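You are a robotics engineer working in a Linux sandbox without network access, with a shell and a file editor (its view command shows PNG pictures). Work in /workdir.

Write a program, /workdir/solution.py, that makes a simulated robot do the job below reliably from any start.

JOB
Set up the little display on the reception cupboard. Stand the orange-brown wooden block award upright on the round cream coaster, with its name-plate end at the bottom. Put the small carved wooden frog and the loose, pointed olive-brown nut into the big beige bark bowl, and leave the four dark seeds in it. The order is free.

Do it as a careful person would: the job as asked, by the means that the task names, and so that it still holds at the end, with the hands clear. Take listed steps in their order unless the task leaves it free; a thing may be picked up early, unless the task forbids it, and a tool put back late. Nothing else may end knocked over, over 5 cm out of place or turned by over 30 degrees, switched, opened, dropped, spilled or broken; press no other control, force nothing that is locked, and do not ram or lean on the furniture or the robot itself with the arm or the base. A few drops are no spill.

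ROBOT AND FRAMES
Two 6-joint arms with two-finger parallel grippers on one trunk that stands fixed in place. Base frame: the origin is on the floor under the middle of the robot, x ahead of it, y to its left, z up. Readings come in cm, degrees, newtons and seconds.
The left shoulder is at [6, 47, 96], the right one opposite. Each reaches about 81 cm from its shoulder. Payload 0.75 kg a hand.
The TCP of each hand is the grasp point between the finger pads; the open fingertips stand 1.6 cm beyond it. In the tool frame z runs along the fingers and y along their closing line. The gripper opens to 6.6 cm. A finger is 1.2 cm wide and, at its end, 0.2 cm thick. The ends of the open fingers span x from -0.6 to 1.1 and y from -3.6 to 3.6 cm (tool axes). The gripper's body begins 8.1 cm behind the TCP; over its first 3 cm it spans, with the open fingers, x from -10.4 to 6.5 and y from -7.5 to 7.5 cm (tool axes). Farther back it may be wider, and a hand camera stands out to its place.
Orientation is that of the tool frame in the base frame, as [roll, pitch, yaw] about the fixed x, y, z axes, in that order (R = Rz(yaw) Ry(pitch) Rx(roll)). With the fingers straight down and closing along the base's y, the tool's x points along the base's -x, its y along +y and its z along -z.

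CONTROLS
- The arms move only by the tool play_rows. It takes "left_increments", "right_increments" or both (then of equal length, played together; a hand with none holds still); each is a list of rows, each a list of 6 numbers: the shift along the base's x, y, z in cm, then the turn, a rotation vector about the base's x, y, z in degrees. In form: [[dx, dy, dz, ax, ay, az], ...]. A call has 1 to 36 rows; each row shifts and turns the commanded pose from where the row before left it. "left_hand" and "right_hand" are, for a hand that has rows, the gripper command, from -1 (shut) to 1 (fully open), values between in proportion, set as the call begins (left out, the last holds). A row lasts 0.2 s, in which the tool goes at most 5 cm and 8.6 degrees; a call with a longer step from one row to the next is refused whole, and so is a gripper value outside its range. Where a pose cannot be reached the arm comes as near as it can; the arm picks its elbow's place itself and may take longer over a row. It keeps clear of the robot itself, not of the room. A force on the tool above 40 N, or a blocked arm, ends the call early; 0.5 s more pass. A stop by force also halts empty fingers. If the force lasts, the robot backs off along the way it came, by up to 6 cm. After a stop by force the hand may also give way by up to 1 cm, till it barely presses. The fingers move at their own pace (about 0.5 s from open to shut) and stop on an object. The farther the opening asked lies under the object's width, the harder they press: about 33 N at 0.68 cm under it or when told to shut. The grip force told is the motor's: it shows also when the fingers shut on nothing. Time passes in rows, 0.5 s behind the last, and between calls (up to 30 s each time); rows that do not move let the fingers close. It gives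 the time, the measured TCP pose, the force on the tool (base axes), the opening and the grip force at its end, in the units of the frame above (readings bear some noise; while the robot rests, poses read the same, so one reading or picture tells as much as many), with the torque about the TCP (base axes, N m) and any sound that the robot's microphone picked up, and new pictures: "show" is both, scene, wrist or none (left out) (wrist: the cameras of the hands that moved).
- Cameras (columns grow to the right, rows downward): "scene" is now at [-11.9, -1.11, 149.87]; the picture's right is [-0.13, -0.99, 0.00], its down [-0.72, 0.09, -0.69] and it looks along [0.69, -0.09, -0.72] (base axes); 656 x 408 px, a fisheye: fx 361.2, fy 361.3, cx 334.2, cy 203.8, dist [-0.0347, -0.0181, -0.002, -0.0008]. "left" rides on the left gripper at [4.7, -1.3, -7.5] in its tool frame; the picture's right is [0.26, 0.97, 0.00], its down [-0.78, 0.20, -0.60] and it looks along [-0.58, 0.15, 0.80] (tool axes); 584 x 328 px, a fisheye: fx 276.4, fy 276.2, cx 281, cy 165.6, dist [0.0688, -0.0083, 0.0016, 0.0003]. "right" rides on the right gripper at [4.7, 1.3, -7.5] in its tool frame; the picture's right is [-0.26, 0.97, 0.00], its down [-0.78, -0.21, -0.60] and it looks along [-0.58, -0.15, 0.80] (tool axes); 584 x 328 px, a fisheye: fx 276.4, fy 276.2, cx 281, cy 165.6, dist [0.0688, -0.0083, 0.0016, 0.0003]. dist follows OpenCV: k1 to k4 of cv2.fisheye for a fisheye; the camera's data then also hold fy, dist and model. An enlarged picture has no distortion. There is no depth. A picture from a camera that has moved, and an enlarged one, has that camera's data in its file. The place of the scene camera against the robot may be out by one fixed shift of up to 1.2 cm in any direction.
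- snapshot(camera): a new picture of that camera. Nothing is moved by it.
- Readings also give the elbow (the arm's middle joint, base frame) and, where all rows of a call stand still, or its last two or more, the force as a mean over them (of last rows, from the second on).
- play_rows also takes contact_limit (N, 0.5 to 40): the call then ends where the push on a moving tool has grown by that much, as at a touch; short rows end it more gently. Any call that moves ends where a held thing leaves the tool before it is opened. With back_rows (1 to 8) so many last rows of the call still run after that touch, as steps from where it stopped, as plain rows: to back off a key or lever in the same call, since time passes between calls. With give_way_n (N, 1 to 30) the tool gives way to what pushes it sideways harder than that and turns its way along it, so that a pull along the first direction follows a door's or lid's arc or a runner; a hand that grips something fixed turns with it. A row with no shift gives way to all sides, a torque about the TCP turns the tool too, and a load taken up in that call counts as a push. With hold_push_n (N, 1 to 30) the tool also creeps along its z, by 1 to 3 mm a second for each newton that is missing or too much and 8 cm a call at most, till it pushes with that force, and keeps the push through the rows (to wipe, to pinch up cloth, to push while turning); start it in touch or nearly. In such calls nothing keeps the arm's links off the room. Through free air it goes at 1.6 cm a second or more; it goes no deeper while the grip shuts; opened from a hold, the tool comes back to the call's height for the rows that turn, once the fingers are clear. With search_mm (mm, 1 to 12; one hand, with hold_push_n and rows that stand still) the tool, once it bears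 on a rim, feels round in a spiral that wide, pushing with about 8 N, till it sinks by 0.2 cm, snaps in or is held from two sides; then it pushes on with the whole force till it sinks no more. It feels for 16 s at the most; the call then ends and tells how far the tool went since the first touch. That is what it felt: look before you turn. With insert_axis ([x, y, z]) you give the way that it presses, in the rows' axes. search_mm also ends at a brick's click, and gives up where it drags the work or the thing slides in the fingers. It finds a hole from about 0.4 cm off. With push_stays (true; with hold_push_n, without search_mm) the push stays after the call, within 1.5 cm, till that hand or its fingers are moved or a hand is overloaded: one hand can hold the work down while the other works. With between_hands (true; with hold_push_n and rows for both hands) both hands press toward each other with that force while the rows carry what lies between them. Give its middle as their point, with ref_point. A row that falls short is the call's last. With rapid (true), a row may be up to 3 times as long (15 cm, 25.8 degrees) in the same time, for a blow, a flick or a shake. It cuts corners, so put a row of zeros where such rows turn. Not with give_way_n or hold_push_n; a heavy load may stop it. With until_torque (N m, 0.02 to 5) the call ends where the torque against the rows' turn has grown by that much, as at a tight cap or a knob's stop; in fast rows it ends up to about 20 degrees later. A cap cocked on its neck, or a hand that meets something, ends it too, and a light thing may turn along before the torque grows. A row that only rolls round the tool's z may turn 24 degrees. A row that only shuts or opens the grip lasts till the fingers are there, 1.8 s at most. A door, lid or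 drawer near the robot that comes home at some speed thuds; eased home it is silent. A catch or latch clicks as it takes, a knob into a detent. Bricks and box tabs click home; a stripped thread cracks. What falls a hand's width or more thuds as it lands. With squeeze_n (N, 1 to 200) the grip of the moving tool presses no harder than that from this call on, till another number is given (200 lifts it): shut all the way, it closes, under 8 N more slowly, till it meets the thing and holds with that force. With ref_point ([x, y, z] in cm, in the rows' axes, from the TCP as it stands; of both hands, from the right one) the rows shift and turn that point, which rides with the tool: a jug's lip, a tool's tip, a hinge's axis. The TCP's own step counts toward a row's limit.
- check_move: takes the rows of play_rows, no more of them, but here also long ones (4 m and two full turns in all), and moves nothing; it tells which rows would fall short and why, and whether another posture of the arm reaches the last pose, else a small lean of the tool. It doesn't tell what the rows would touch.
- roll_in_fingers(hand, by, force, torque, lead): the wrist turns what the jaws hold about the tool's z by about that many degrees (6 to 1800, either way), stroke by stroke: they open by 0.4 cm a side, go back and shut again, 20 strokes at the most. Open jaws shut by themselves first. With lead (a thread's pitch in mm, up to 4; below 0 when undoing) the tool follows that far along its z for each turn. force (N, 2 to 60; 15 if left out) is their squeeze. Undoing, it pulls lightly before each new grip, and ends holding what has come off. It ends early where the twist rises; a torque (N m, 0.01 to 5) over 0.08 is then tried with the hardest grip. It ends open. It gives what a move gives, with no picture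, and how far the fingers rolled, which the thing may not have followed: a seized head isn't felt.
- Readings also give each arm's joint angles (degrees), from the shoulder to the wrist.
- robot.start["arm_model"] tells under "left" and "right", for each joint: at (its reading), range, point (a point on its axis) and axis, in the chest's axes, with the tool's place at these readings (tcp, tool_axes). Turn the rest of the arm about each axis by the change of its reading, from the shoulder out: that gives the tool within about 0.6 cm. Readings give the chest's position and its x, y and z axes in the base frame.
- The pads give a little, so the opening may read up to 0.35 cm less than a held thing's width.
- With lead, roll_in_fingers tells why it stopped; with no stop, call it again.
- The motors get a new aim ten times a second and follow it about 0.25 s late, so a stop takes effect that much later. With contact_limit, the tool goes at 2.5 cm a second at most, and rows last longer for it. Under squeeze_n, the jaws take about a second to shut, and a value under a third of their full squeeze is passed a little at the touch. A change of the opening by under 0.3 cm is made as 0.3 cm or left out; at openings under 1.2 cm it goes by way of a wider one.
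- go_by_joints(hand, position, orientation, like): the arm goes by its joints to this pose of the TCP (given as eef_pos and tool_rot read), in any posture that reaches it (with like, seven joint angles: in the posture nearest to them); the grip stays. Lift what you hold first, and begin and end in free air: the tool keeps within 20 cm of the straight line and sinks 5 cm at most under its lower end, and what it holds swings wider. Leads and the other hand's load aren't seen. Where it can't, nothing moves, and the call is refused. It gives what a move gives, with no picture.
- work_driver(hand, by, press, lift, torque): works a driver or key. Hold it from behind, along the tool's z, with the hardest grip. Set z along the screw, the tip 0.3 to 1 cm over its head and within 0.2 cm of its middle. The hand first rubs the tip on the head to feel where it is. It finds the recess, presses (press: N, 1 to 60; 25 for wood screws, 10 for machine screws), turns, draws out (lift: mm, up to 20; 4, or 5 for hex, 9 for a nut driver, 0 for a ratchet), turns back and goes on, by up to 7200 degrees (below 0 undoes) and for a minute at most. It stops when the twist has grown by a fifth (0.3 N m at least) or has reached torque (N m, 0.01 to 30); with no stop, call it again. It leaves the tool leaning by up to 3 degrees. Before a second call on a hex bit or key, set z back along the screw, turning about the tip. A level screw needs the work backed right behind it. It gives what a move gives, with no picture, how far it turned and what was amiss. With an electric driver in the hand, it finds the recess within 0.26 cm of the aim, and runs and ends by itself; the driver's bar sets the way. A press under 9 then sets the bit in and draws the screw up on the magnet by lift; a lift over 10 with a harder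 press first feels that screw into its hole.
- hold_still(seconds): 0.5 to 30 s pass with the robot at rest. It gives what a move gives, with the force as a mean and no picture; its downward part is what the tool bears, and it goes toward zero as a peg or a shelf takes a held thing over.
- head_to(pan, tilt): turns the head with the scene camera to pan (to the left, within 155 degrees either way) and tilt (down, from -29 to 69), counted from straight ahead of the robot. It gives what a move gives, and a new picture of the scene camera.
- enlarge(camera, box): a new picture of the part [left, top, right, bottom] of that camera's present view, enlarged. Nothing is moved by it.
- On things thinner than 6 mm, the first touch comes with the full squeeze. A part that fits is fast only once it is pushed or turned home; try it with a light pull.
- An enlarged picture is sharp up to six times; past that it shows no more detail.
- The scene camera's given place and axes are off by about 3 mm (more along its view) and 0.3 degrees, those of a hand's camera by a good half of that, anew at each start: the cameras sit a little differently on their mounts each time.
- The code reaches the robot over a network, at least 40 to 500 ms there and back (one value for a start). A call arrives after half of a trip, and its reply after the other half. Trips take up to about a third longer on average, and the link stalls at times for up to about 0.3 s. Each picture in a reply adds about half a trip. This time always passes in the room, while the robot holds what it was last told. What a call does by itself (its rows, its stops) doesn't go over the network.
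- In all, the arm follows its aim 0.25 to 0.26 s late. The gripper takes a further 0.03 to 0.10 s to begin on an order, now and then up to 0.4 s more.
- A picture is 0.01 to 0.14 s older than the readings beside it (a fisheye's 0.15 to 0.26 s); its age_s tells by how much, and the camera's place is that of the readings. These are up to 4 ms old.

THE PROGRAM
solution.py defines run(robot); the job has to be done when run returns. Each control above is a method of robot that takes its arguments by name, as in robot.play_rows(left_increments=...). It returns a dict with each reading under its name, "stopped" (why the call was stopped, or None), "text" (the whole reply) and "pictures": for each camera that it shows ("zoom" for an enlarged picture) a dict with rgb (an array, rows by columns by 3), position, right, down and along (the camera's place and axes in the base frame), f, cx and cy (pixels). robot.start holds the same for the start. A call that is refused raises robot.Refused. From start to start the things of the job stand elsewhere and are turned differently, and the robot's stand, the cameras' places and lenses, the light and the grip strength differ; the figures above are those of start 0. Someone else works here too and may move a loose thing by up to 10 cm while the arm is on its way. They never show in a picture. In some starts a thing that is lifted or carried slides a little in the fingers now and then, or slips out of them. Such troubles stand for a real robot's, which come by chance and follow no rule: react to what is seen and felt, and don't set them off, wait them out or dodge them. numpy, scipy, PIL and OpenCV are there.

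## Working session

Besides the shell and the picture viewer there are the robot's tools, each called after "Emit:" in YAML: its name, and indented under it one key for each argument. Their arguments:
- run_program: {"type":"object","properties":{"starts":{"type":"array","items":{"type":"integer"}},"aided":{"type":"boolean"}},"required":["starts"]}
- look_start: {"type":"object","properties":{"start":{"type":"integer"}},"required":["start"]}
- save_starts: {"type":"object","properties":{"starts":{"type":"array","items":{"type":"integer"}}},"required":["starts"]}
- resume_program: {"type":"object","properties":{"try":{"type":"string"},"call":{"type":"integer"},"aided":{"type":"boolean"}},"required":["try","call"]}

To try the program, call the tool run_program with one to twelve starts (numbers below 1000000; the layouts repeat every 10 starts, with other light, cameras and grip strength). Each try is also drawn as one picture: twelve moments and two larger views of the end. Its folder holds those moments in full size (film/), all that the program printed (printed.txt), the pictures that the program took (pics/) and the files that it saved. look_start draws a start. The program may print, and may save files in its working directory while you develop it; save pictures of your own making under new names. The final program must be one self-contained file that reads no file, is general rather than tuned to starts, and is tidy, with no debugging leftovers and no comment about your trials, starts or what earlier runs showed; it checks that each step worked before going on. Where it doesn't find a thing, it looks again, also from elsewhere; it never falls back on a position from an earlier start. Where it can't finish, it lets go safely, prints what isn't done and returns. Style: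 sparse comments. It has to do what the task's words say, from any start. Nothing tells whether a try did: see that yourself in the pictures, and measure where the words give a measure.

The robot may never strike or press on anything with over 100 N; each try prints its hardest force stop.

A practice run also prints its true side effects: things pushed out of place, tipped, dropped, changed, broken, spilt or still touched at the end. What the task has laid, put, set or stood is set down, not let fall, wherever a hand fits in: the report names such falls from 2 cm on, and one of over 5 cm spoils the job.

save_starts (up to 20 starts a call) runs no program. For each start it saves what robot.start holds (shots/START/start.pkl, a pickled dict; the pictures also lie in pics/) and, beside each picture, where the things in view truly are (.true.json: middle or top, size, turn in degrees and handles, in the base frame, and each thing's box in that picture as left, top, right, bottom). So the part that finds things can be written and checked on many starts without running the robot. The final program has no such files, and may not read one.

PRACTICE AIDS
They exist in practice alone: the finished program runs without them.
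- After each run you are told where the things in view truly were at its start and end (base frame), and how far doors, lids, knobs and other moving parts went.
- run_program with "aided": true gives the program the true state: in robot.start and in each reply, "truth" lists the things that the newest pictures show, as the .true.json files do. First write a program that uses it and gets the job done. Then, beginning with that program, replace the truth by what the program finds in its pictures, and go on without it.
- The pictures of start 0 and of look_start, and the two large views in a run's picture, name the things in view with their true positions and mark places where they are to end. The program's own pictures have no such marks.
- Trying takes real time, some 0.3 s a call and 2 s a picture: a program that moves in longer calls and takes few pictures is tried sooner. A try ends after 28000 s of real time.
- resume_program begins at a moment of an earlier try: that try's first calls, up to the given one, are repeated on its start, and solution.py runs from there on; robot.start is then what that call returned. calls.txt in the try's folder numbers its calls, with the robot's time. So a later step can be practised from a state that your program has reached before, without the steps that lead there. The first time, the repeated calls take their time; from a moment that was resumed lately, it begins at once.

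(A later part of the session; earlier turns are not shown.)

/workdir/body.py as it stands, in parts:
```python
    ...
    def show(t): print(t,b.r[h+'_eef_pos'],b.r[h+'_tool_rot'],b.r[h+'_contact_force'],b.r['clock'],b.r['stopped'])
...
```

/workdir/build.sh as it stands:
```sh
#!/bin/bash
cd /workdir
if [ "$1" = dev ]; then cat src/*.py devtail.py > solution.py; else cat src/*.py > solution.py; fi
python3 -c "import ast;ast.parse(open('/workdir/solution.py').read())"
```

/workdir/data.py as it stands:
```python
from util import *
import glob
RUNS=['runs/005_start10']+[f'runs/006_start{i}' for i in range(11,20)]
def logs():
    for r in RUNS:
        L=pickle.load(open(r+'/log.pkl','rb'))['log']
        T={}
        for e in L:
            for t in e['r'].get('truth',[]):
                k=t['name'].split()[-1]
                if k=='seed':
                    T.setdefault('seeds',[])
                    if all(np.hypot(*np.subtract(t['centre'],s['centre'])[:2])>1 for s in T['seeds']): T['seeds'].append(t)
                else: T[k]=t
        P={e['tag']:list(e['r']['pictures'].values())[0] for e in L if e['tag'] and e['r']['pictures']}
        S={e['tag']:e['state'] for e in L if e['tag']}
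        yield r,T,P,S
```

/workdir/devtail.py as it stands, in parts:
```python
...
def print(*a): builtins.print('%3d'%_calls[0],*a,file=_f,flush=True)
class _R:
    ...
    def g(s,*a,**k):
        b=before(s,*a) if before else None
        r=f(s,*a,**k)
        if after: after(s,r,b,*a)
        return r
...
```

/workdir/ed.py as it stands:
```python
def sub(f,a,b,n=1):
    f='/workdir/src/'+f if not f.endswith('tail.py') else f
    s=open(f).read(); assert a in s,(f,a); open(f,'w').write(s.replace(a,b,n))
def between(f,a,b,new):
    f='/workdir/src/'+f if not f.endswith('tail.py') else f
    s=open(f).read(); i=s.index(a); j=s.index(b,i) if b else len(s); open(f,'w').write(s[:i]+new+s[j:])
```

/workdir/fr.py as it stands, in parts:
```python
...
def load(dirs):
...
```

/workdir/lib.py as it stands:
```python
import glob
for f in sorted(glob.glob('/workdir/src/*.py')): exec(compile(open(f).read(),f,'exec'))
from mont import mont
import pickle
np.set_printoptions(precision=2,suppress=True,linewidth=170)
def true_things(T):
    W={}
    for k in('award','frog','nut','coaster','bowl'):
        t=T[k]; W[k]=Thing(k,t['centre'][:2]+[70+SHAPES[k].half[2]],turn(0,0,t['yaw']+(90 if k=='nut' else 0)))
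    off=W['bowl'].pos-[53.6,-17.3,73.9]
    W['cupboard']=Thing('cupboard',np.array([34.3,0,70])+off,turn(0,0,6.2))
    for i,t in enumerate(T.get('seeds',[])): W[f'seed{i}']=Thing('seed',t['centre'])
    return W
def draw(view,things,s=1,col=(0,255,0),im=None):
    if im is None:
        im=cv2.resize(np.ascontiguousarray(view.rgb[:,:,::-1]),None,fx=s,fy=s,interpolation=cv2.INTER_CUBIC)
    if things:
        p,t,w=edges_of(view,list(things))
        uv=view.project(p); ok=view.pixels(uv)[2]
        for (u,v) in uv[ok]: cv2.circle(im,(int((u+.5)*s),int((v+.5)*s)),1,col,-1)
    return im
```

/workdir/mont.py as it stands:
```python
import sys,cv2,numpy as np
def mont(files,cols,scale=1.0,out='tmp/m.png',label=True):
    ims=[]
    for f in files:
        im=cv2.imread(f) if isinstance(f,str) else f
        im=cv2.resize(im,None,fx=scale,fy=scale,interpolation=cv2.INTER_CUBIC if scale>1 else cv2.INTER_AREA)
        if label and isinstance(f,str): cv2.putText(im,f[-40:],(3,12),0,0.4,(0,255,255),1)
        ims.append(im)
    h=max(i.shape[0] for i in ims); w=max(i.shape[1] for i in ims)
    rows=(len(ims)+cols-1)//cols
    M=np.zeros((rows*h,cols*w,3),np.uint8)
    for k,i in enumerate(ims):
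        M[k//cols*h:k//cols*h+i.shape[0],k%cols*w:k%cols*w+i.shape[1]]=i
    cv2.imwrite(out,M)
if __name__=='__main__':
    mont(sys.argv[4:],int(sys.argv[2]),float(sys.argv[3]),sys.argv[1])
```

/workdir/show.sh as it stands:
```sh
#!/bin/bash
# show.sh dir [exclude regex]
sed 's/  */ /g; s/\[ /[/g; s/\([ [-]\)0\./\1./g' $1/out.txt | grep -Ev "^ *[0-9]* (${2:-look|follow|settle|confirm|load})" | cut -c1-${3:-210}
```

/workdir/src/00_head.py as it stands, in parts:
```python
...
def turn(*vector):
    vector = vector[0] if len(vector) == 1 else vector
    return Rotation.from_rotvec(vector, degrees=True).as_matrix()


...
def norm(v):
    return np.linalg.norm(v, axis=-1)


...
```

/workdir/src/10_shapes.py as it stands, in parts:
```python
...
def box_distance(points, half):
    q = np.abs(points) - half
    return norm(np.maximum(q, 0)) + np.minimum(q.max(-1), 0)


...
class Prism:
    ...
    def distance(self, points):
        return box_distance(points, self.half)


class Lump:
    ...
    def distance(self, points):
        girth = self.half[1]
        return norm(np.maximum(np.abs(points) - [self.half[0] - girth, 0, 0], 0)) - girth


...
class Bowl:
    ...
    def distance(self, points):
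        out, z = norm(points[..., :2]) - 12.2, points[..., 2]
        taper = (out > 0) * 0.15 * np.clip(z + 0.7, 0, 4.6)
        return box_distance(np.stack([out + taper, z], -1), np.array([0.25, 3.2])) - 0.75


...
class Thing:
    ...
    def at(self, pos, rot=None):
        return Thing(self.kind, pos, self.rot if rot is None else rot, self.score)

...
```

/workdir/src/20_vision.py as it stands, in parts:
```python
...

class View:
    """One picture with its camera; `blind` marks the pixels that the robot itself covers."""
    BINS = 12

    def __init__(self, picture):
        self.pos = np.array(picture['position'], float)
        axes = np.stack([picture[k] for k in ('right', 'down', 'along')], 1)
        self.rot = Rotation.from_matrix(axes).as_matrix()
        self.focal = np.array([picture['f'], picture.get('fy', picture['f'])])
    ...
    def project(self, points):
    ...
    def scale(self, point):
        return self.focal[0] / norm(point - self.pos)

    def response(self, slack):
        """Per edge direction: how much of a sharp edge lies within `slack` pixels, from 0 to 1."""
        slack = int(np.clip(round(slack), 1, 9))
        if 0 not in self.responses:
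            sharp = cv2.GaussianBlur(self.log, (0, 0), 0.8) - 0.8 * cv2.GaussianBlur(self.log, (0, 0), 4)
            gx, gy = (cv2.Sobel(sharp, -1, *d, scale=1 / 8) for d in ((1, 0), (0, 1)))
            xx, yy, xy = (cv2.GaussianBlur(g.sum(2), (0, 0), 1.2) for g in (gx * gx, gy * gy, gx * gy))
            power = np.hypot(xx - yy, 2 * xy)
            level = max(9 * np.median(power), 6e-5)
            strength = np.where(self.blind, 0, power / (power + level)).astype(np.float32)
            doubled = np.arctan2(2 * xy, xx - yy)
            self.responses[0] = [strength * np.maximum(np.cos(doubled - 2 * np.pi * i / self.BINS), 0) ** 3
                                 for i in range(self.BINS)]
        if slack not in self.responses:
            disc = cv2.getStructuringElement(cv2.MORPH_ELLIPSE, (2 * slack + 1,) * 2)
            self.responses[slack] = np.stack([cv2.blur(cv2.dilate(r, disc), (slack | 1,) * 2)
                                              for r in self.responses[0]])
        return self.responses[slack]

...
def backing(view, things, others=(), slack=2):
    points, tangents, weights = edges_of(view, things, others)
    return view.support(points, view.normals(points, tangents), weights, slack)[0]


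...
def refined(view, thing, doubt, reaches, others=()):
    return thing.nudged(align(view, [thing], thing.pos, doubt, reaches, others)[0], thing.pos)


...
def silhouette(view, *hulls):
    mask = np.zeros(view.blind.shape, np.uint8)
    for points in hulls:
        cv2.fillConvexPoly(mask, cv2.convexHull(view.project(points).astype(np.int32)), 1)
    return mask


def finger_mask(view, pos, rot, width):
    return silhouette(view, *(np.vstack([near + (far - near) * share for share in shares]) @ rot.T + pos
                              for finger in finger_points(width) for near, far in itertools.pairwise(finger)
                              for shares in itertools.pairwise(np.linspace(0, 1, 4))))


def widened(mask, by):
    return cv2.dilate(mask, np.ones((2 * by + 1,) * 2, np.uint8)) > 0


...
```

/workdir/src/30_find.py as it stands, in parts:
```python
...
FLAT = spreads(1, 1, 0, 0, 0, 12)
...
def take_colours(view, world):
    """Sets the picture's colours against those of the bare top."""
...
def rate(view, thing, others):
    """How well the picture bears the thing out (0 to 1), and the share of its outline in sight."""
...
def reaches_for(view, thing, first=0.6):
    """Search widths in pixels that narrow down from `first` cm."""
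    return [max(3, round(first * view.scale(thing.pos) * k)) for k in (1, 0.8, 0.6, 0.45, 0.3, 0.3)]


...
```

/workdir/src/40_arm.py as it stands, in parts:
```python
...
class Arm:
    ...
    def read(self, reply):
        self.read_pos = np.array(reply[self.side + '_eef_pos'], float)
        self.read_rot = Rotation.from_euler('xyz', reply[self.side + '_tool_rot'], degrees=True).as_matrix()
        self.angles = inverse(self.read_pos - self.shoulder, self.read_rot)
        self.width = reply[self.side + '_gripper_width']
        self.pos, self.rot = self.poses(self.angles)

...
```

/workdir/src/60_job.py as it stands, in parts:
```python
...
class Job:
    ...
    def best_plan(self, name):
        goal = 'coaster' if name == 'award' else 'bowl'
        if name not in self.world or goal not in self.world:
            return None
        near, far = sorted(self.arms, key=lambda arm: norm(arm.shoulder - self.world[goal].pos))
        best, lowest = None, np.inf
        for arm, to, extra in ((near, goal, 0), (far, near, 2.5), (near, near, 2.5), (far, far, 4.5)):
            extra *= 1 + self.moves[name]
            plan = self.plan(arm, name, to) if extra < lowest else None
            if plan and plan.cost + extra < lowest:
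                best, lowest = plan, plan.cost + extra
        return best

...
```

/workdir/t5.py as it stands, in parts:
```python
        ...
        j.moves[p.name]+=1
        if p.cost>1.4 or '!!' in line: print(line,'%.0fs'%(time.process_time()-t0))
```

Emit:
run_program:
  starts: [2,0,7,8,9,15]
  aided: true

```text
start 2: the program ran to its end; ended at 367 s after 206 calls; force stops 0; side effects: none; picture: runs/013_start2/film.png
truly, at the start (base frame, cm): gum block award middle [42.9, 4.0, 76.2], turned 2.0 degrees; coaster middle [44.1, 26.7, 70.2], turned -21.0 degrees; wooden frog middle [44.4, -34.9, 72.5], turned -135.0 degrees; paperbark bowl middle [53.6, -17.3, 73.9], turned -135.0 degrees; bunya nut middle [55.7, 22.4, 71.2], turned 50.0 degrees; black bean seed middle [50.5, -14.1, 72.5], turned 75.0 degrees; black bean seed middle [50.4, -20.5, 72.5], turned -135.0 degrees; black bean seed middle [56.8, -14.2, 72.5], turned 5.0 degrees; black bean seed middle [56.8, -20.5, 72.5], turned -65.0 degrees
truly, at the end (base frame, cm): gum block award middle [44.1, 26.7, 76.7], turned 1.0 degrees; coaster middle [44.2, 26.7, 70.2], turned -21.0 degrees; wooden frog middle [46.7, -16.4, 74.1], turned -64.0 degrees; paperbark bowl middle [53.2, -17.3, 73.9], turned -134.0 degrees; bunya nut middle [52.1, -10.0, 72.4], turned -178.0 degrees
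truly, parts that move: map cupboard door turns from 0 (shut) to 100 (open) degrees: 0 at the start, 0 to 0 on the way, 0 at the end; leaflet cupboard door turns from 0 (shut) to 100 (open) degrees: 0 at the start, 0 to 0 on the way, 0 at the end; screen standby key slides from 0 (shut) to 3 (open) mm: -0 at the start, -0 to -0 on the way, -0 at the end; screen next key slides from 0 (shut) to 3 (open) mm: -0 at the start, -0 to -0 on the way, -0 at the end

start 0: the program ran to its end; ended at 477 s after 263 calls; force stops 0; side effects: none; picture: runs/013_start0/film.png
truly, at the start (base frame, cm): gum block award middle [49.7, 2.5, 76.2], turned -140.0 degrees; coaster middle [49.2, 26.3, 70.2], turned -100.0 degrees; wooden frog middle [43.9, -26.0, 72.5], turned 128.0 degrees; paperbark bowl middle [57.2, -13.8, 73.9], turned -135.0 degrees; bunya nut middle [57.2, 19.0, 71.2], turned -95.0 degrees; black bean seed middle [54.0, -10.6, 72.5], turned 75.0 degrees; black bean seed middle [54.0, -17.0, 72.5], turned -135.0 degrees; black bean seed middle [60.4, -10.6, 72.5], turned 5.0 degrees; black bean seed middle [60.4, -17.0, 72.5], turned -65.0 degrees
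truly, at the end (base frame, cm): gum block award middle [49.1, 26.1, 76.7], turned -118.0 degrees; coaster middle [49.3, 26.3, 70.2], turned -100.0 degrees; wooden frog middle [50.0, -12.8, 73.7], turned 129.0 degrees; paperbark bowl middle [56.8, -13.7, 73.9], turned -135.0 degrees; bunya nut middle [56.2, -6.1, 72.4], turned -56.0 degrees
truly, parts that move: screen standby key slides from 0 (shut) to 3 (open) mm: -0 at the start, -0 to -0 on the way, -0 at the end; screen next key slides from 0 (shut) to 3 (open) mm: -0 at the start, -0 to -0 on the way, -0 at the end; map cupboard door turns from 0 (shut) to 100 (open) degrees: 0 at the start, 0 to 0 on the way, 0 at the end; leaflet cupboard door turns from 0 (shut) to 100 (open) degrees: 0 at the start, 0 to 0 on the way, 0 at the end

start 7: the program ran to its end; ended at 299 s after 170 calls; force stops 0; side effects: none; picture: runs/013_start7/film.png
truly, at the start (base frame, cm): gum block award middle [44.2, 6.2, 76.2], turned 65.0 degrees; coaster middle [39.5, 13.9, 70.2], turned -52.0 degrees; wooden frog middle [41.6, -33.3, 72.5], turned 36.0 degrees; paperbark bowl middle [53.6, -17.3, 73.9], turned -135.0 degrees; bunya nut middle [55.6, 7.0, 71.2], turned 11.0 degrees; black bean seed middle [50.5, -20.5, 72.5], turned -135.0 degrees; black bean seed middle [50.5, -14.1, 72.5], turned 75.0 degrees; black bean seed middle [56.8, -20.5, 72.5], turned -65.0 degrees; black bean seed middle [56.8, -14.2, 72.5], turned 5.0 degrees
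truly, at the end (base frame, cm): gum block award middle [39.8, 14.0, 76.7], turned 65.0 degrees; coaster middle [39.5, 13.9, 70.2], turned -52.0 degrees; wooden frog middle [46.9, -17.6, 74.2], turned 24.0 degrees; paperbark bowl middle [53.0, -17.2, 73.9], turned -133.0 degrees; bunya nut middle [53.6, -24.6, 72.4], turned 10.0 degrees
truly, parts that move: leaflet cupboard door turns from 0 (shut) to 100 (open) degrees: 0 at the start, 0 to 0 on the way, 0 at the end; screen standby key slides from 0 (shut) to 3 (open) mm: -0 at the start, -0 to -0 on the way, -0 at the end; screen next key slides from 0 (shut) to 3 (open) mm: -0 at the start, -0 to -0 on the way, -0 at the end

start 8: the program ran to its end; ended at 274 s after 166 calls; force stops 0; side effects: none; picture: runs/013_start8/film.png
truly, at the start (base frame, cm): gum block award middle [47.9, 5.1, 76.2], turned 55.0 degrees; coaster middle [45.5, 19.9, 70.2], turned -93.0 degrees; wooden frog middle [47.9, -38.5, 72.5], turned -135.0 degrees; paperbark bowl middle [57.2, -20.9, 73.9], turned -135.0 degrees; bunya nut middle [58.0, 9.9, 71.2], turned -70.0 degrees; black bean seed middle [54.0, -17.7, 72.5], turned 75.0 degrees; black bean seed middle [54.0, -24.0, 72.5], turned -135.0 degrees
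truly, at the end (base frame, cm): gum block award middle [45.7, 20.2, 76.7], turned 56.0 degrees; coaster middle [45.6, 19.9, 70.2], turned -93.0 degrees; wooden frog middle [57.7, -13.7, 74.2], turned -136.0 degrees; paperbark bowl middle [57.5, -20.2, 73.9], turned -137.0 degrees; bunya nut middle [50.3, -18.6, 72.4], turned -100.0 degrees
truly, parts that move: map cupboard door turns from 0 (shut) to 100 (open) degrees: 0 at the start, 0 to 0 on the way, 0 at the end; leaflet cupboard door turns from 0 (shut) to 100 (open) degrees: 0 at the start, 0 to 0 on the way, 0 at the end; screen standby key slides from 0 (shut) to 3 (open) mm: -0 at the start, -0 to -0 on the way, -0 at the end; screen next key slides from 0 (shut) to 3 (open) mm: -0 at the start, -0 to -0 on the way, -0 at the end

start 9: the program ran to its end; ended at 429 s after 220 calls; force stops 0; side effects: none; picture: runs/013_start9/film.png
truly, at the start (base frame, cm): gum block award middle [48.7, 8.0, 76.2], turned -7.0 degrees; coaster middle [44.8, 28.9, 70.2], turned 13.0 degrees; wooden frog middle [51.5, -34.9, 72.5], turned -135.0 degrees; paperbark bowl middle [60.7, -17.3, 73.9], turned -135.0 degrees; bunya nut middle [60.8, 11.8, 71.2], turned 27.0 degrees; black bean seed middle [57.5, -14.1, 72.5], turned 75.0 degrees; black bean seed middle [57.5, -20.5, 72.5], turned -135.0 degrees; black bean seed middle [63.9, -14.2, 72.5], turned 5.0 degrees; black bean seed middle [63.9, -20.5, 72.5], turned -65.0 degrees
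truly, at the end (base frame, cm): gum block award middle [45.1, 29.0, 76.7], turned -6.0 degrees; coaster middle [44.8, 28.9, 70.2], turned 13.0 degrees; wooden frog middle [53.4, -16.7, 73.7], turned -64.0 degrees; paperbark bowl middle [60.4, -17.3, 73.9], turned -135.0 degrees; bunya nut middle [59.3, -9.5, 72.4], turned -53.0 degrees
truly, parts that move: map cupboard door turns from 0 (shut) to 100 (open) degrees: 0 at the start, 0 to 0 on the way, 0 at the end; leaflet cupboard door turns from 0 (shut) to 100 (open) degrees: 0 at the start, 0 to 0 on the way, 0 at the end; screen standby key slides from 0 (shut) to 3 (open) mm: -0 at the start, -0 to -0 on the way, -0 at the end; screen next key slides from 0 (shut) to 3 (open) mm: -0 at the start, -0 to -0 on the way, -0 at the end

start 15: the program ran to its end; ended at 263 s after 160 calls; force stops 0; side effects: none; picture: runs/013_start15/film.png
truly, at the start (base frame, cm): gum block award middle [46.3, 3.2, 76.2], turned 117.0 degrees; coaster middle [47.5, 23.5, 70.2], turned -159.0 degrees; wooden frog middle [44.0, -30.1, 72.5], turned -44.0 degrees; paperbark bowl middle [57.2, -20.9, 73.9], turned -135.0 degrees; bunya nut middle [53.6, 6.8, 71.2], turned -100.0 degrees; black bean seed middle [54.0, -17.7, 72.5], turned 75.0 degrees; black bean seed middle [54.0, -24.1, 72.5], turned -135.0 degrees; black bean seed middle [60.4, -17.7, 72.5], turned 5.0 degrees; black bean seed middle [60.4, -24.1, 72.5], turned -65.0 degrees
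truly, at the end (base frame, cm): gum block award middle [47.4, 23.2, 76.7], turned 118.0 degrees; coaster middle [47.5, 23.5, 70.2], turned -159.0 degrees; wooden frog middle [58.1, -27.8, 73.7], turned -30.0 degrees; paperbark bowl middle [57.2, -20.9, 73.9], turned -135.0 degrees; bunya nut middle [50.2, -19.0, 72.4], turned -88.0 degrees
truly, parts that move: map cupboard door turns from 0 (shut) to 100 (open) degrees: 0 at the start, 0 to 0 on the way, 0 at the end; leaflet cupboard door turns from 0 (shut) to 100 (open) degrees: 0 at the start, 0 to 0 on the way, 0 at the end; screen standby key slides from 0 (shut) to 3 (open) mm: -0 at the start, -0 to -0 on the way, -0 at the end; screen next key slides from 0 (shut) to 3 (open) mm: -0 at the start, -0 to -0 on the way, -0 at the end
```

```bash
cd /workdir && cat > brief.sh <<'E'
#!/bin/bash
for d in "$@"; do echo "== $d"; ./show.sh $d 'look|follow|confirm|load|shut|SURVEY|PLAN' 150; done
E
chmod +x brief.sh; ./brief.sh runs/013_*; for d in runs/013_*; do grep -a "load frog" $d/out.txt | tail -1 | sed 's/  */ /g'; done
```

```text
== runs/013_start0
 21 SLID award d [2.2 -. 2.9] [. 1.9 -.3] w 3.94 at [50. 1.8 75.9] sc0.49 true [49.4, 2.1, 76.3] 1
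 41 lower [. .2 -.9] calls 3 base z 70.12
 76 lower [.3 -. -.6] calls 3 base z 70.33
118 lower [.1 -.2 -1. ] calls 4 base z 70.38
161 lower [. -.1 -1.1] calls 4 base z 69.74
166 WEAK nut [44.5 5.2 71.2] y48 s0.44 ('nut', .44) moved [.1 . . ]
198 lower [.2 .2 -.3] calls 3 base z 71.58
203 WEAK nut [57.1 -7.1 72.4] y41 s0.58 ('nut', .29) moved [. . .]
219 STOP 391.4 stopped in row 6 (right hand): the held thing left the tool; the commanded pose is now the
219 the frog slipped out of the fingers
252 settle [.1 -.1 7.4] -> [.3 -. .2] .1 calls 3
255 lower [-.1 .1 -1. ] calls 3 base z 71.28
263 END clock 477 cpu 89
== runs/013_start15
 41 lower [.2 -. -.7] calls 3 base z 70.68
 78 lower [.3 -.1 -1. ] calls 4 base z 69.90
 91 WEAK nut [44.5 -5. 71.2] y-75 s0.32 ('nut', .32) moved [. -. -.]
 93 WEAK nut [44.6 -5. 71.2] y-70 s0.42 ('nut', .42) moved [.1 -.1 . ]
100 SLID nut d [.2 -.2 -.4] [7.5 -.3 7.1] w 2.54 at [44.4 -5. 73.5] sc0.41 true [44.6, -4.9, 73.0] 1
115 lower [.2 .2 -.4] calls 3 base z 71.58
152 lower [.2 .1 -.6] calls 3 base z 71.28
160 END clock 263 cpu 46
== runs/013_start2
 23 SLID nut d [.2 -. -.6] [-1.3 -.2 5.2] w 2.41 at [54.6 21.9 73.5] sc0.92 true [55.4, 22.4, 73.1] 9
 34 settle [-. -. .6] -> [-.3 .1 -.3] .3 calls 3
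 36 lower [.2 -. -.1] calls 2 base z 70.44
 79 lower [.3 -.1 -.7] calls 3 base z 70.76
 97 settle [-.4 -.3 .7] -> [.1 -.1 .3] .7 calls 2
121 lower [. -.2 -.6] calls 3 base z 70.20
160 lower [.2 .1 -.9] calls 4 base z 71.00
165 WEAK nut [51.9 -10.5 72.4] y-91 s0.32 ('nut', .32) moved [-.1 -.2 . ]
198 lower [. .1 -.5] calls 3 base z 71.58
206 END clock 367 cpu 89
== runs/013_start7
 36 lower [.2 -. -.9] calls 4 base z 70.49
 76 lower [.2 -.2 -1.5] calls 5 base z 69.37
 89 WEAK nut [42.1 -4.6 71.2] y130 s0.39 ('nut', .39) moved [-.1 . -. ]
122 lower [.1 .2 -.9] calls 4 base z 71.02
162 lower [.2 .1 -.4] calls 3 base z 71.53
170 END clock 299 cpu 70
== runs/013_start8
 40 lower [.2 -.1 -.9] calls 4 base z 70.47
 78 lower [.3 -.1 -1. ] calls 4 base z 69.88
117 lower [.2 .2 -.4] calls 3 base z 71.45
122 WEAK nut [48.9 -19.3 72.4] y168 s0.37 ('nut', .37) moved [.2 .1 . ]
158 lower [.2 .2 -.7] calls 4 base z 71.51
166 END clock 274 cpu 57
== runs/013_start9
 39 lower [.1 -.1 -.8] calls 3 base z 70.50
 70 lower [.2 -.2 -.7] calls 3 base z 70.15
 99 lower [.2 -.2 -.9] calls 4 base z 69.93
133 lower [.1 -.1 -.7] calls 4 base z 70.05
146 WEAK nut [47.5 2.5 71.2] y75 s0.43 ('nut', .43) moved [. . -.]
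172 lower [.2 .2 -.5] calls 3 base z 71.38
177 WEAK nut [59.8 -8.4 72.4] y36 s0.37 ('nut', .37) moved [.3 .5 -. ]
212 lower [.2 .1 -.9] calls 5 base z 71.25
220 END clock 427 cpu 63
248 load frog d [0. 0. 0.] [-0. 0. 0.] w 2.28 at [ 50.1 -13.7 81.6] sc0.56 true [49.9, -13.0, 81.4] 0
146 load frog d [-0. -0. 0.] [ 0. -0.2 -0.1] w 2.3 at [ 58.1 -27.7 81.8] sc0.67 true [58.2, -27.8, 81.7] 2
191 load frog d [ 0. -0. -0.] [0.2 0.1 0. ] w 2.29 at [ 46.2 -16.9 81.8] sc0.79 true [46.3, -16.4, 81.7] 1
155 load frog d [0. 0. 0.] [-0. -0. 0.] w 2.29 at [ 47.5 -17.1 81.9] sc0.84 true [46.8, -17.8, 82.0] 1
150 load frog d [0. 0. 0.] [ 0. -0. 0.] w 2.3 at [ 56.1 -13.3 81.9] sc0.80 true [57.4, -14.0, 81.9] 1
203 load frog d [0. 0. 0.] [0. 0. 0.] w 2.29 at [ 53.5 -15.6 81.8] sc0.74 true [53.6, -16.9, 81.9] 0
```

```bash
cd /workdir && for s in 0 9 2; do ./show.sh runs/013_start$s 'look|follow|confirm|load|shut|SURVEY|lower|WEAK|settle' 150; done; python3 mont.py tmp/m.png 3 0.75 $(for s in 2 7 8; do ls runs/013_start$s/v*_look.jpg | tail -2 | head -1; done) $(for s in 2 7 8; do ls runs/013_start$s/v*_look.jpg | tail -1; done); for s in 2 7 8; do grep -a "confirm frog" runs/013_start$s/out.txt | tail -1| sed 's/  */ /g'; done
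```

```text
 5 PLAN right award left c1.0 g0.7 lean-32 tilt-0 o6.6 [44.2 7.6 76.2]
 21 SLID award d [2.2 -. 2.9] [. 1.9 -.3] w 3.94 at [50. 1.8 75.9] sc0.49 true [49.4, 2.1, 76.3] 1
 49 PLAN left nut left c1.5 g1.0 lean-32 tilt0 o5.4 [50.8 38.5 71.2]
 84 PLAN left award coaster c0.1 g0.0 lean0 tilt0 o6.6 [49.3 25.7 76.8]
126 PLAN left nut right c2.3 g0.0 lean0 tilt0 o5.4 [44.4 5.1 71.2]
169 PLAN right nut bowl c1.1 g0.9 lean-32 tilt0 o5.4 [56.1 -6.7 72.4]
206 PLAN right frog bowl c0.6 g0.3 lean-16 tilt0 o5.1 [58.7 -21.6 73.7]
219 STOP 391.4 stopped in row 6 (right hand): the held thing left the tool; the commanded pose is now the
219 the frog slipped out of the fingers
224 PLAN right frog bowl c2.0 g1.5 lean16 tilt6 o4.0 [50.2 -13.7 73.7]
263 END clock 477 cpu 89
 5 PLAN left award coaster c0.0 g0.0 lean-8 tilt-0 o6.6 [45. 29.8 76.8]
 47 PLAN left nut left c1.2 g0.8 lean-32 tilt-0 o5.4 [54. 13.2 71.2]
 78 PLAN left nut left c0.2 g0.0 lean0 tilt0 o5.4 [46.5 12.5 71.2]
107 PLAN left nut right c3.5 g0.7 lean-32 tilt0 o5.4 [47.4 2.5 71.2]
141 PLAN right nut bowl c1.6 g0.8 lean-32 tilt0 o5.4 [60.5 -9.3 72.4]
180 PLAN right frog bowl c0.7 g0.2 lean-16 tilt0 o5.1 [53.5 -15.4 73.7]
220 END clock 427 cpu 63
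 5 PLAN left nut left c5.0 g4.5 lean-40 tilt-0 o5.7 [45.7 38.5 71.2]
 23 SLID nut d [.2 -. -.6] [-1.3 -.2 5.2] w 2.41 at [54.6 21.9 73.5] sc0.92 true [55.4, 22.4, 73.1] 9
 44 PLAN left award coaster c0.0 g0.0 lean-8 tilt0 o6.6 [43.4 26.3 76.7]
 87 PLAN left nut right c1.7 g0.5 lean-24 tilt-0 o5.4 [40. .2 71.2]
129 PLAN right nut bowl c0.4 g0.2 lean-16 tilt0 o5.4 [52. -10.3 72.4]
168 PLAN right frog bowl c0.7 g0.0 lean-8 tilt0 o5.1 [46.1 -16.8 73.7]
206 END clock 367 cpu 89
203 confirm frog [ 46.2 -16.9 73.7] y-63 s0.77 ('frog', 0.77) moved [ 0.1 -0.1 -0. ]
167 confirm frog [ 47.7 -16.8 73.7] y23 s0.76 ('frog', 0.76) moved [0.4 0.1 0. ]
163 confirm frog [ 55.9 -13.6 73.7] y-135 s0.80 ('frog', 0.8) moved [-0.2 -0.2 -0. ]
```

View /workdir/tmp/m.png

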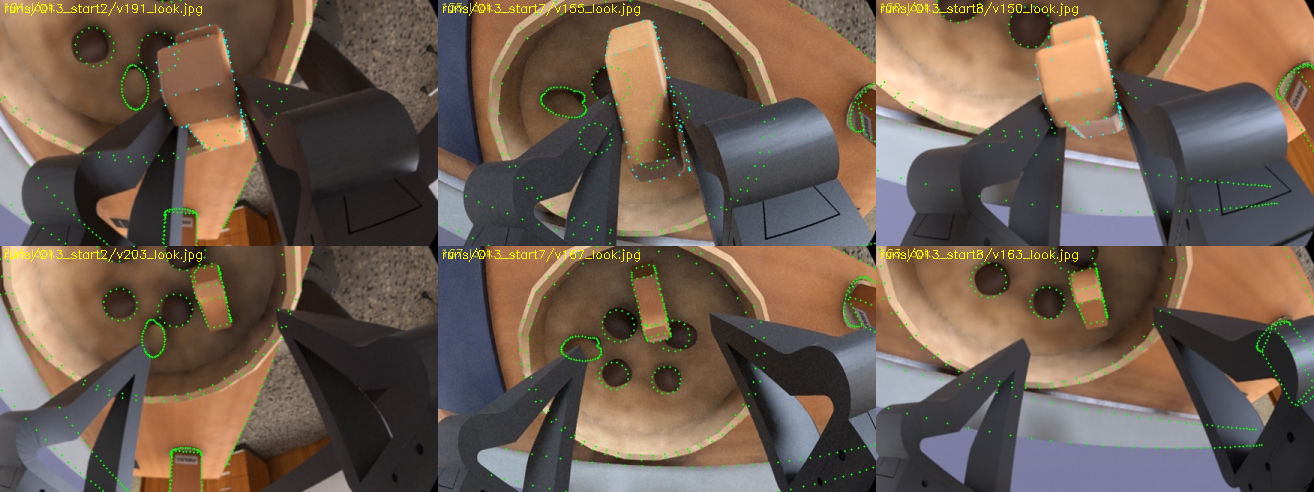

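```bash
cd /workdir && python3 - <<'E'
from ed import *
sub('10_shapes.py','''        return box_distance(np.stack([out + taper, z], -1), np.array([0.25, 3.2])) - 0.75
''','''        wall = box_distance(np.stack([out + taper, z], -1), np.array([0.25, 3.2])) - 0.75
        return np.minimum(wall, box_distance(np.stack([out + 1.0, z + 2.7], -1), np.array([1.0, 1.0])))
''')
sub('60_job.py','''        for arm, to, extra in ((near, goal, 0), (far, near, 2.5), (near, near, 2.5), (far, far, 4.5)):
            extra *= 1 + self.moves[name]
''','''        again = self.moves[name]
        for arm, to, extra in ((near, goal, 0), (far, near, 2.5 + again), (near, near, 2.5 + 3 * again),
                               (far, far, 4.5 + 5 * again)):
''')
between('20_vision.py','    def response(','        if slack not in self.responses','''    def edge_maps(self, image, least):
        sharp = cv2.GaussianBlur(image, (0, 0), 0.8) - 0.8 * cv2.GaussianBlur(image, (0, 0), 4)
        gx, gy = (np.atleast_3d(cv2.Sobel(sharp, -1, *d, scale=1 / 8)) for d in ((1, 0), (0, 1)))
        xx, yy, xy = (cv2.GaussianBlur(g.sum(2), (0, 0), 1.2) for g in (gx * gx, gy * gy, gx * gy))
        power = np.hypot(xx - yy, 2 * xy)
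        strength = np.where(self.blind, 0, power / (power + max(9 * np.median(power), least)))
        doubled = np.arctan2(2 * xy, xx - yy)
        return np.array([strength * np.maximum(np.cos(doubled - 2 * np.pi * i / self.BINS), 0) ** 3
                         for i in range(self.BINS)], np.float32)

    def response(self, slack):
        """Per edge direction: how much of a sharp edge lies within `slack` pixels, from 0 to 1."""
        slack = int(np.clip(round(slack), 1, 9))
        if 0 not in self.responses:
            self.responses[0] = np.maximum(self.edge_maps(self.log, LEAST[0]),
                                           self.edge_maps(self.log[..., 0] - self.log[..., 1], LEAST[1]))
''')
sub('20_vision.py','class View:','LEAST = [6e-5, 1e-5]\n\n\nclass View:')
E
cat >> lib.py <<'E'
def load_views(d):
    for o in pickle.load(open(d+'/views.pkl','rb')):
        R=o['rot']; v=View(dict(position=o['pos'],right=R[:,0],down=R[:,1],along=R[:,2],f=o['focal'][0],fy=o['focal'][1],cx=o['centre'][0],cy=o['centre'][1],dist=o['dist'],rgb=cv2.imdecode(o['png'],1)))
        W={k:Thing(*t) for k,t in o['world'].items()}
        if o['arm']:
            side,p,r,w,l=o['arm']; v.blind=widened(finger_mask(v,p,r,w),7)
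            if l: v.blind|=widened(silhouette(v,Thing(*l).skin),10)
        take_colours(v,W); yield o,v,W
E
cat > t10.py <<'E'
from lib import *
import sys
res=collections.defaultdict(list); rng=np.random.default_rng(0)
for d in sorted(glob.glob(sys.argv[1])):
    for o,v,W in load_views(d):
        if o['arm'] and o['arm'][4]: continue
        for k in('nut','award','frog','coaster'):
            if k not in W: continue
            t=W[k]; oth=[x for n,x in W.items() if n!=k]
            if rate(v,t,oth)[1]<.6 or (o['arm'] and norm(t.pos-v.pos)>30): continue
            inb=norm((t.pos-W['bowl'].pos)[:2])<11; row=[]
            if k=='coaster' and norm((t.pos-W['award'].pos)[:2])<3 if 'award' in W else 0: continue
            for L in eval(sys.argv[2]):
                LEAST[:]=L; v.responses={}
                f=refined(v,t,FLAT,reaches_for(v,t,.4),oth); e=backing(v,[f],oth,.15*v.scale(t.pos))
                bad=[]
                for a in(0,90,180,270):
                    b=t.at(t.pos+turn(0,0,a)@[4,0,0],turn(0,0,40)@t.rot)
                    if rate(v,b,oth)[1]>.6 and min(x.distance(b.pos) for x in oth)>1: b=refined(v,b,FLAT,reaches_for(v,t,.4),oth); bad.append(backing(v,[b],oth,.15*v.scale(t.pos)))
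                row+=[e,max(bad,default=0)]
            res[o['tag'],k,bool(inb)].append(row+[rate(v,f,oth)[0]/e])
for k,r in sorted(res.items()):
    r=np.array(r); print(k,len(r),'true min/med',*['%.2f/%.2f'%(c.min(),np.median(c)) for c in r.T[:-1:2]],'| false med/max',*['%.2f/%.2f'%(np.median(c),c.max()) for c in r.T[1::2]],'| col %.2f/%.2f'%(r[:,-1].min(),np.median(r[:,-1])))
E
time python3 t10.py 'runs/013_*' '[(6e-5,1),(6e-5,1e-5),(6e-5,3e-6),(2e-5,3e-6)]'
```

```text
('head', 'award', False) 40 true min/med 0.57/0.78 0.59/0.80 0.59/0.80 0.59/0.80 | false med/max 0.16/0.40 0.19/0.44 0.19/0.44 0.19/0.44 | col 0.93/0.99
('head', 'coaster', False) 9 true min/med 0.96/0.97 0.97/0.97 0.97/0.97 0.97/0.97 | false med/max 0.06/0.15 0.08/0.17 0.08/0.17 0.08/0.17 | col 1.00/1.00
('head', 'frog', False) 30 true min/med 0.67/0.76 0.69/0.78 0.69/0.78 0.69/0.78 | false med/max 0.17/0.26 0.20/0.28 0.20/0.28 0.20/0.28 | col 0.84/0.97
('head', 'frog', True) 4 true min/med 0.52/0.76 0.57/0.80 0.57/0.80 0.57/0.80 | false med/max 0.23/0.33 0.28/0.37 0.28/0.37 0.28/0.37 | col 0.76/0.94
('head', 'nut', False) 24 true min/med 0.37/0.71 0.50/0.85 0.50/0.85 0.50/0.85 | false med/max 0.14/0.24 0.18/0.29 0.18/0.29 0.18/0.29 | col 0.93/1.00
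('head', 'nut', True) 9 true min/med 0.31/0.48 0.35/0.50 0.35/0.50 0.35/0.50 | false med/max 0.16/0.29 0.21/0.31 0.21/0.31 0.21/0.31 | col 0.97/0.99
('look', 'award', False) 22 true min/med 0.55/0.70 0.63/0.81 0.63/0.81 0.63/0.81 | false med/max 0.11/0.28 0.16/0.51 0.16/0.51 0.16/0.51 | col 0.92/0.98
('look', 'coaster', False) 2 true min/med 0.93/0.94 0.95/0.95 0.95/0.95 0.95/0.95 | false med/max 0.02/0.03 0.03/0.04 0.03/0.04 0.03/0.04 | col 0.99/0.99
('look', 'frog', False) 21 true min/med 0.39/0.59 0.43/0.65 0.43/0.65 0.43/0.65 | false med/max 0.10/0.27 0.14/0.28 0.14/0.28 0.14/0.28 | col 0.91/0.98
('look', 'frog', True) 6 true min/med 0.60/0.72 0.74/0.80 0.74/0.80 0.74/0.80 | false med/max 0.09/0.18 0.13/0.21 0.13/0.21 0.13/0.21 | col 0.80/0.99
('look', 'nut', False) 45 true min/med 0.33/0.64 0.37/0.79 0.37/0.79 0.37/0.79 | false med/max 0.10/0.20 0.13/0.23 0.13/0.23 0.13/0.23 | col 0.73/0.99
('look', 'nut', True) 10 true min/med 0.12/0.40 0.16/0.49 0.16/0.49 0.16/0.49 | false med/max 0.09/0.21 0.11/0.24 0.11/0.24 0.11/0.24 | col 0.46/0.73
real	3m4.438s
user	3m1.756s
sys	0m2.743s
```

```bash
cd /workdir && python3 - <<'E'
from ed import *
sub('20_vision.py','''    def edge_maps(self, image, least):
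        sharp = cv2.GaussianBlur(image, (0, 0), 0.8) - 0.8 * cv2.GaussianBlur(image, (0, 0), 4)''','''    def edge_maps(self, image, blur, least):
        sharp = cv2.GaussianBlur(image, (0, 0), blur) - 0.8 * cv2.GaussianBlur(image, (0, 0), 5 * blur)''')
sub('20_vision.py','self.log, LEAST[0])','self.log, 0.8, 6e-5)')
sub('20_vision.py','self.log[..., 1], LEAST[1])','self.log[..., 1], *LEAST)')
s=open('t10.py').read().replace("for k in('nut','award','frog','coaster')","for k in sys.argv[3].split(',')"); open('t10.py','w').write(s)
E
time python3 t10.py 'runs/013_*' '[(.8,3e-6),(1.5,3e-6),(2.2,3e-6),(1.5,1e-5)]' nut,frog
```

```text
('head', 'frog', False) 30 true min/med 0.69/0.78 0.69/0.78 0.70/0.77 0.69/0.78 | false med/max 0.20/0.28 0.21/0.29 0.21/0.32 0.21/0.29 | col 0.84/0.97
('head', 'frog', True) 4 true min/med 0.57/0.80 0.59/0.81 0.60/0.82 0.59/0.81 | false med/max 0.28/0.37 0.28/0.39 0.29/0.40 0.28/0.39 | col 0.76/0.94
('head', 'nut', False) 24 true min/med 0.50/0.85 0.55/0.86 0.59/0.87 0.55/0.86 | false med/max 0.18/0.29 0.17/0.29 0.17/0.29 0.17/0.29 | col 0.93/1.00
('head', 'nut', True) 9 true min/med 0.35/0.50 0.36/0.52 0.36/0.51 0.36/0.52 | false med/max 0.21/0.31 0.20/0.30 0.19/0.30 0.20/0.30 | col 0.97/0.99
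('look', 'frog', False) 21 true min/med 0.43/0.65 0.44/0.66 0.46/0.66 0.44/0.66 | false med/max 0.14/0.28 0.15/0.29 0.15/0.29 0.15/0.29 | col 0.91/0.98
('look', 'frog', True) 6 true min/med 0.74/0.80 0.75/0.81 0.76/0.80 0.75/0.81 | false med/max 0.13/0.21 0.13/0.20 0.13/0.21 0.13/0.20 | col 0.80/0.99
('look', 'nut', False) 45 true min/med 0.37/0.79 0.43/0.80 0.47/0.80 0.43/0.80 | false med/max 0.13/0.23 0.13/0.24 0.13/0.24 0.13/0.24 | col 0.73/0.99
('look', 'nut', True) 10 true min/med 0.16/0.49 0.16/0.47 0.15/0.45 0.16/0.47 | false med/max 0.11/0.24 0.11/0.23 0.11/0.22 0.11/0.23 | col 0.46/0.73
real	2m11.960s
user	2m9.338s
sys	0m2.751s
```

```bash
cd /workdir && python3 - <<'E'
from ed import *
sub('20_vision.py','*LEAST)','2.0, 3e-6)')
sub('20_vision.py','LEAST = [6e-5, 1e-5]\n\n\n','')
E
cat > t11.py <<'E'
from lib import *
import sys
res=[]
for d in sorted(glob.glob(sys.argv[1])):
    for o,v,W in load_views(d):
        if o['arm'] and o['arm'][4] or 'nut' not in W: continue
        t=W['nut']; oth=[x for n,x in W.items() if n!='nut']
        if rate(v,t,oth)[1]<.6 or (o['arm'] and norm(t.pos-v.pos)>30): continue
        f=refined(v,t,FLAT,reaches_for(v,t,.4),oth); e=rate(v,f,oth)[0]
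        if e<.6:
            u,w=v.project(f.pos).astype(int); r=int(4.5*v.scale(f.pos)); P=cv2.copyMakeBorder
            ims=[draw(v,[]),draw(v,[f]),cv2.cvtColor((255*v.response(1).max(0)).astype(np.uint8),cv2.COLOR_GRAY2BGR)]
            ims=[cv2.resize(P(i,200,200,200,200,0)[w+200-r:w+200+r,u+200-r:u+200+r],(130,130)) for i in ims]
            cv2.putText(ims[1],'%s %d %.2f'%(d[-2:],o['n'],e),(0,12),0,.45,(0,255,255)); res.append((e,np.vstack(ims)))
res.sort(key=lambda r:r[0]); I=[r[1] for r in res[:20]]; I+=[I[0]*0]*(20-len(I))
cv2.imwrite('tmp/m.png',np.vstack([np.hstack(I[:10]),np.hstack(I[10:])]))
E
python3 t11.py 'runs/013_*'
```

```text
(no output)
```

View /workdir/tmp/m.png

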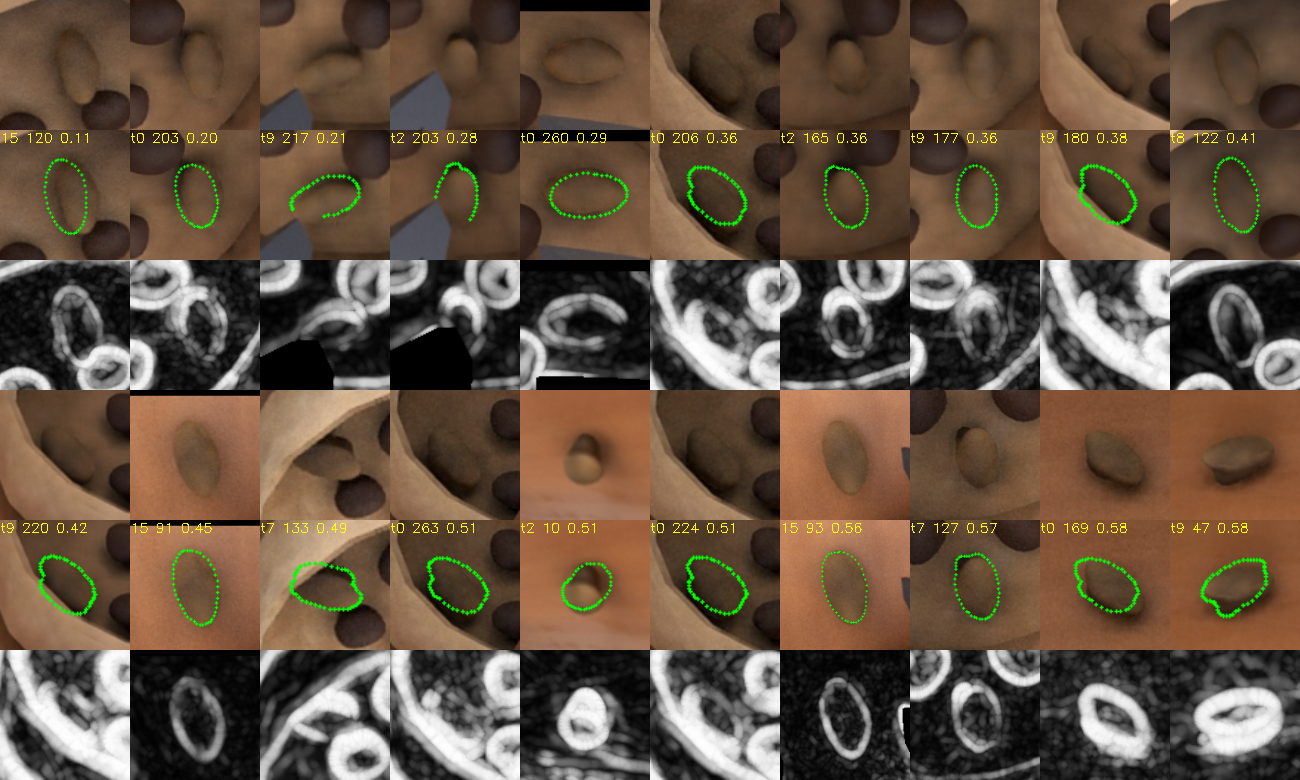

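```bash
cd /workdir && ./build.sh dev; sed -i "s/if p.cost>1.4 or '!!' in line/if p.cost>2.2 or p.name=='frog' or '!!' in line/" t5.py; time python3 t5.py 2>&1 | sed 's/  */ /g' | cut -c1-170 | tail -50
```

```text
10
 l award->coaster c2.3 g2.2 lean -8 tilt-12 o6.6 d58.1 -> [49. 26.] d46.9 yaw12 det 0 0 0 -0 -0 1s
 r frog->bowl c1.2 g0.4 lean 0 tilt 6 o5.1 d41.3 -> [ 50. -15.] d54.9 yaw36 r7.0 wall 0.3/1.0 seed 0.7/0.6 det 0 0 6 0 0 7s
11
 r frog->bowl c0.7 g0.0 lean 0 tilt 0 o5.1 d40.2 -> [ 47. -17.] d50.6 yaw48 r6.5 wall 0.6/1.6 seed 1.0/0.3 det 0 0 5 0 0 6s
12
 l nut->left c4.6 g3.3 lean 24 tilt -5 o5.7 d47.2 -> [46. 41.] d37.3 yaw66 det 0 0 0 0 0 18s
 r frog->bowl c0.8 g0.0 lean 0 tilt 0 o5.1 d40.2 -> [ 47. -17.] d50.2 yaw48 r7.0 wall 0.3/1.2 seed 1.1/0.7 det 0 0 5 0 0 6s
13
 r frog->bowl c0.8 g0.0 lean -8 tilt 0 o5.1 d37.8 -> [ 47. -16.] d49.9 yaw12 r6.5 wall 0.8/1.1 seed 0.3/0.5 det 0 0 7 0 0 12s
14
 r frog->bowl c0.8 g0.0 lean 0 tilt 0 o5.1 d40.2 -> [ 47. -17.] d50.2 yaw48 r7.0 wall 0.3/1.2 seed 1.1/0.7 det 0 0 5 0 0 6s
15
 r frog->bowl c4.2 g3.4 lean-24 tilt 5 o4.0 d37.2 -> [ 58. -14.] d52.3 yaw82 r7.0 wall 1.8/0.3 seed 0.6/0.3 det -0 -0 12 0 0 10s
16
 r frog->bowl c0.8 g0.0 lean 0 tilt 0 o5.1 d40.2 -> [ 47. -17.] d50.2 yaw48 r7.0 wall 0.3/1.2 seed 1.1/0.7 det 0 0 5 0 0 6s
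17
 l nut->right c4.6 g4.1 lean-32 tilt 5 o6.0 d52.8 -> [41. -5.] d52.9 yaw14 det 0 1 9 0 0 12s
 r frog->bowl c1.6 g0.0 lean 8 tilt -0 o5.1 d41.1 -> [ 54. -24.] d52.4 yaw108 r6.5 wall 1.0/0.3 seed 0.3/0.5 det 0 0 5 0 0 7s
18
 l nut->right c2.6 g1.9 lean-32 tilt 0 o5.7 d56.8 -> [44. -6.] d55.0 yaw48 det 1 1 0 0 0 2s
 r frog->bowl c1.3 g0.0 lean 0 tilt 0 o5.1 d42.7 -> [ 57. -27.] d54.8 yaw48 r6.5 wall 1.5/0.7 seed 1.1/-0.0 det 0 0 5 0 0 6s
19
 l nut->right c2.9 g1.3 lean-32 tilt 0 o5.7 d55.2 -> [47. 3.] d55.5 yaw52 det -0 2 0 0 0 1s
 r frog->bowl c0.8 g0.0 lean 0 tilt 0 o5.1 d47.0 -> [ 54. -17.] d56.1 yaw48 r7.0 wall 0.3/1.2 seed 1.1/0.7 det -0 0 5 0 0 6s
real	3m28.491s
user	3m27.495s
sys	0m1.051s
```

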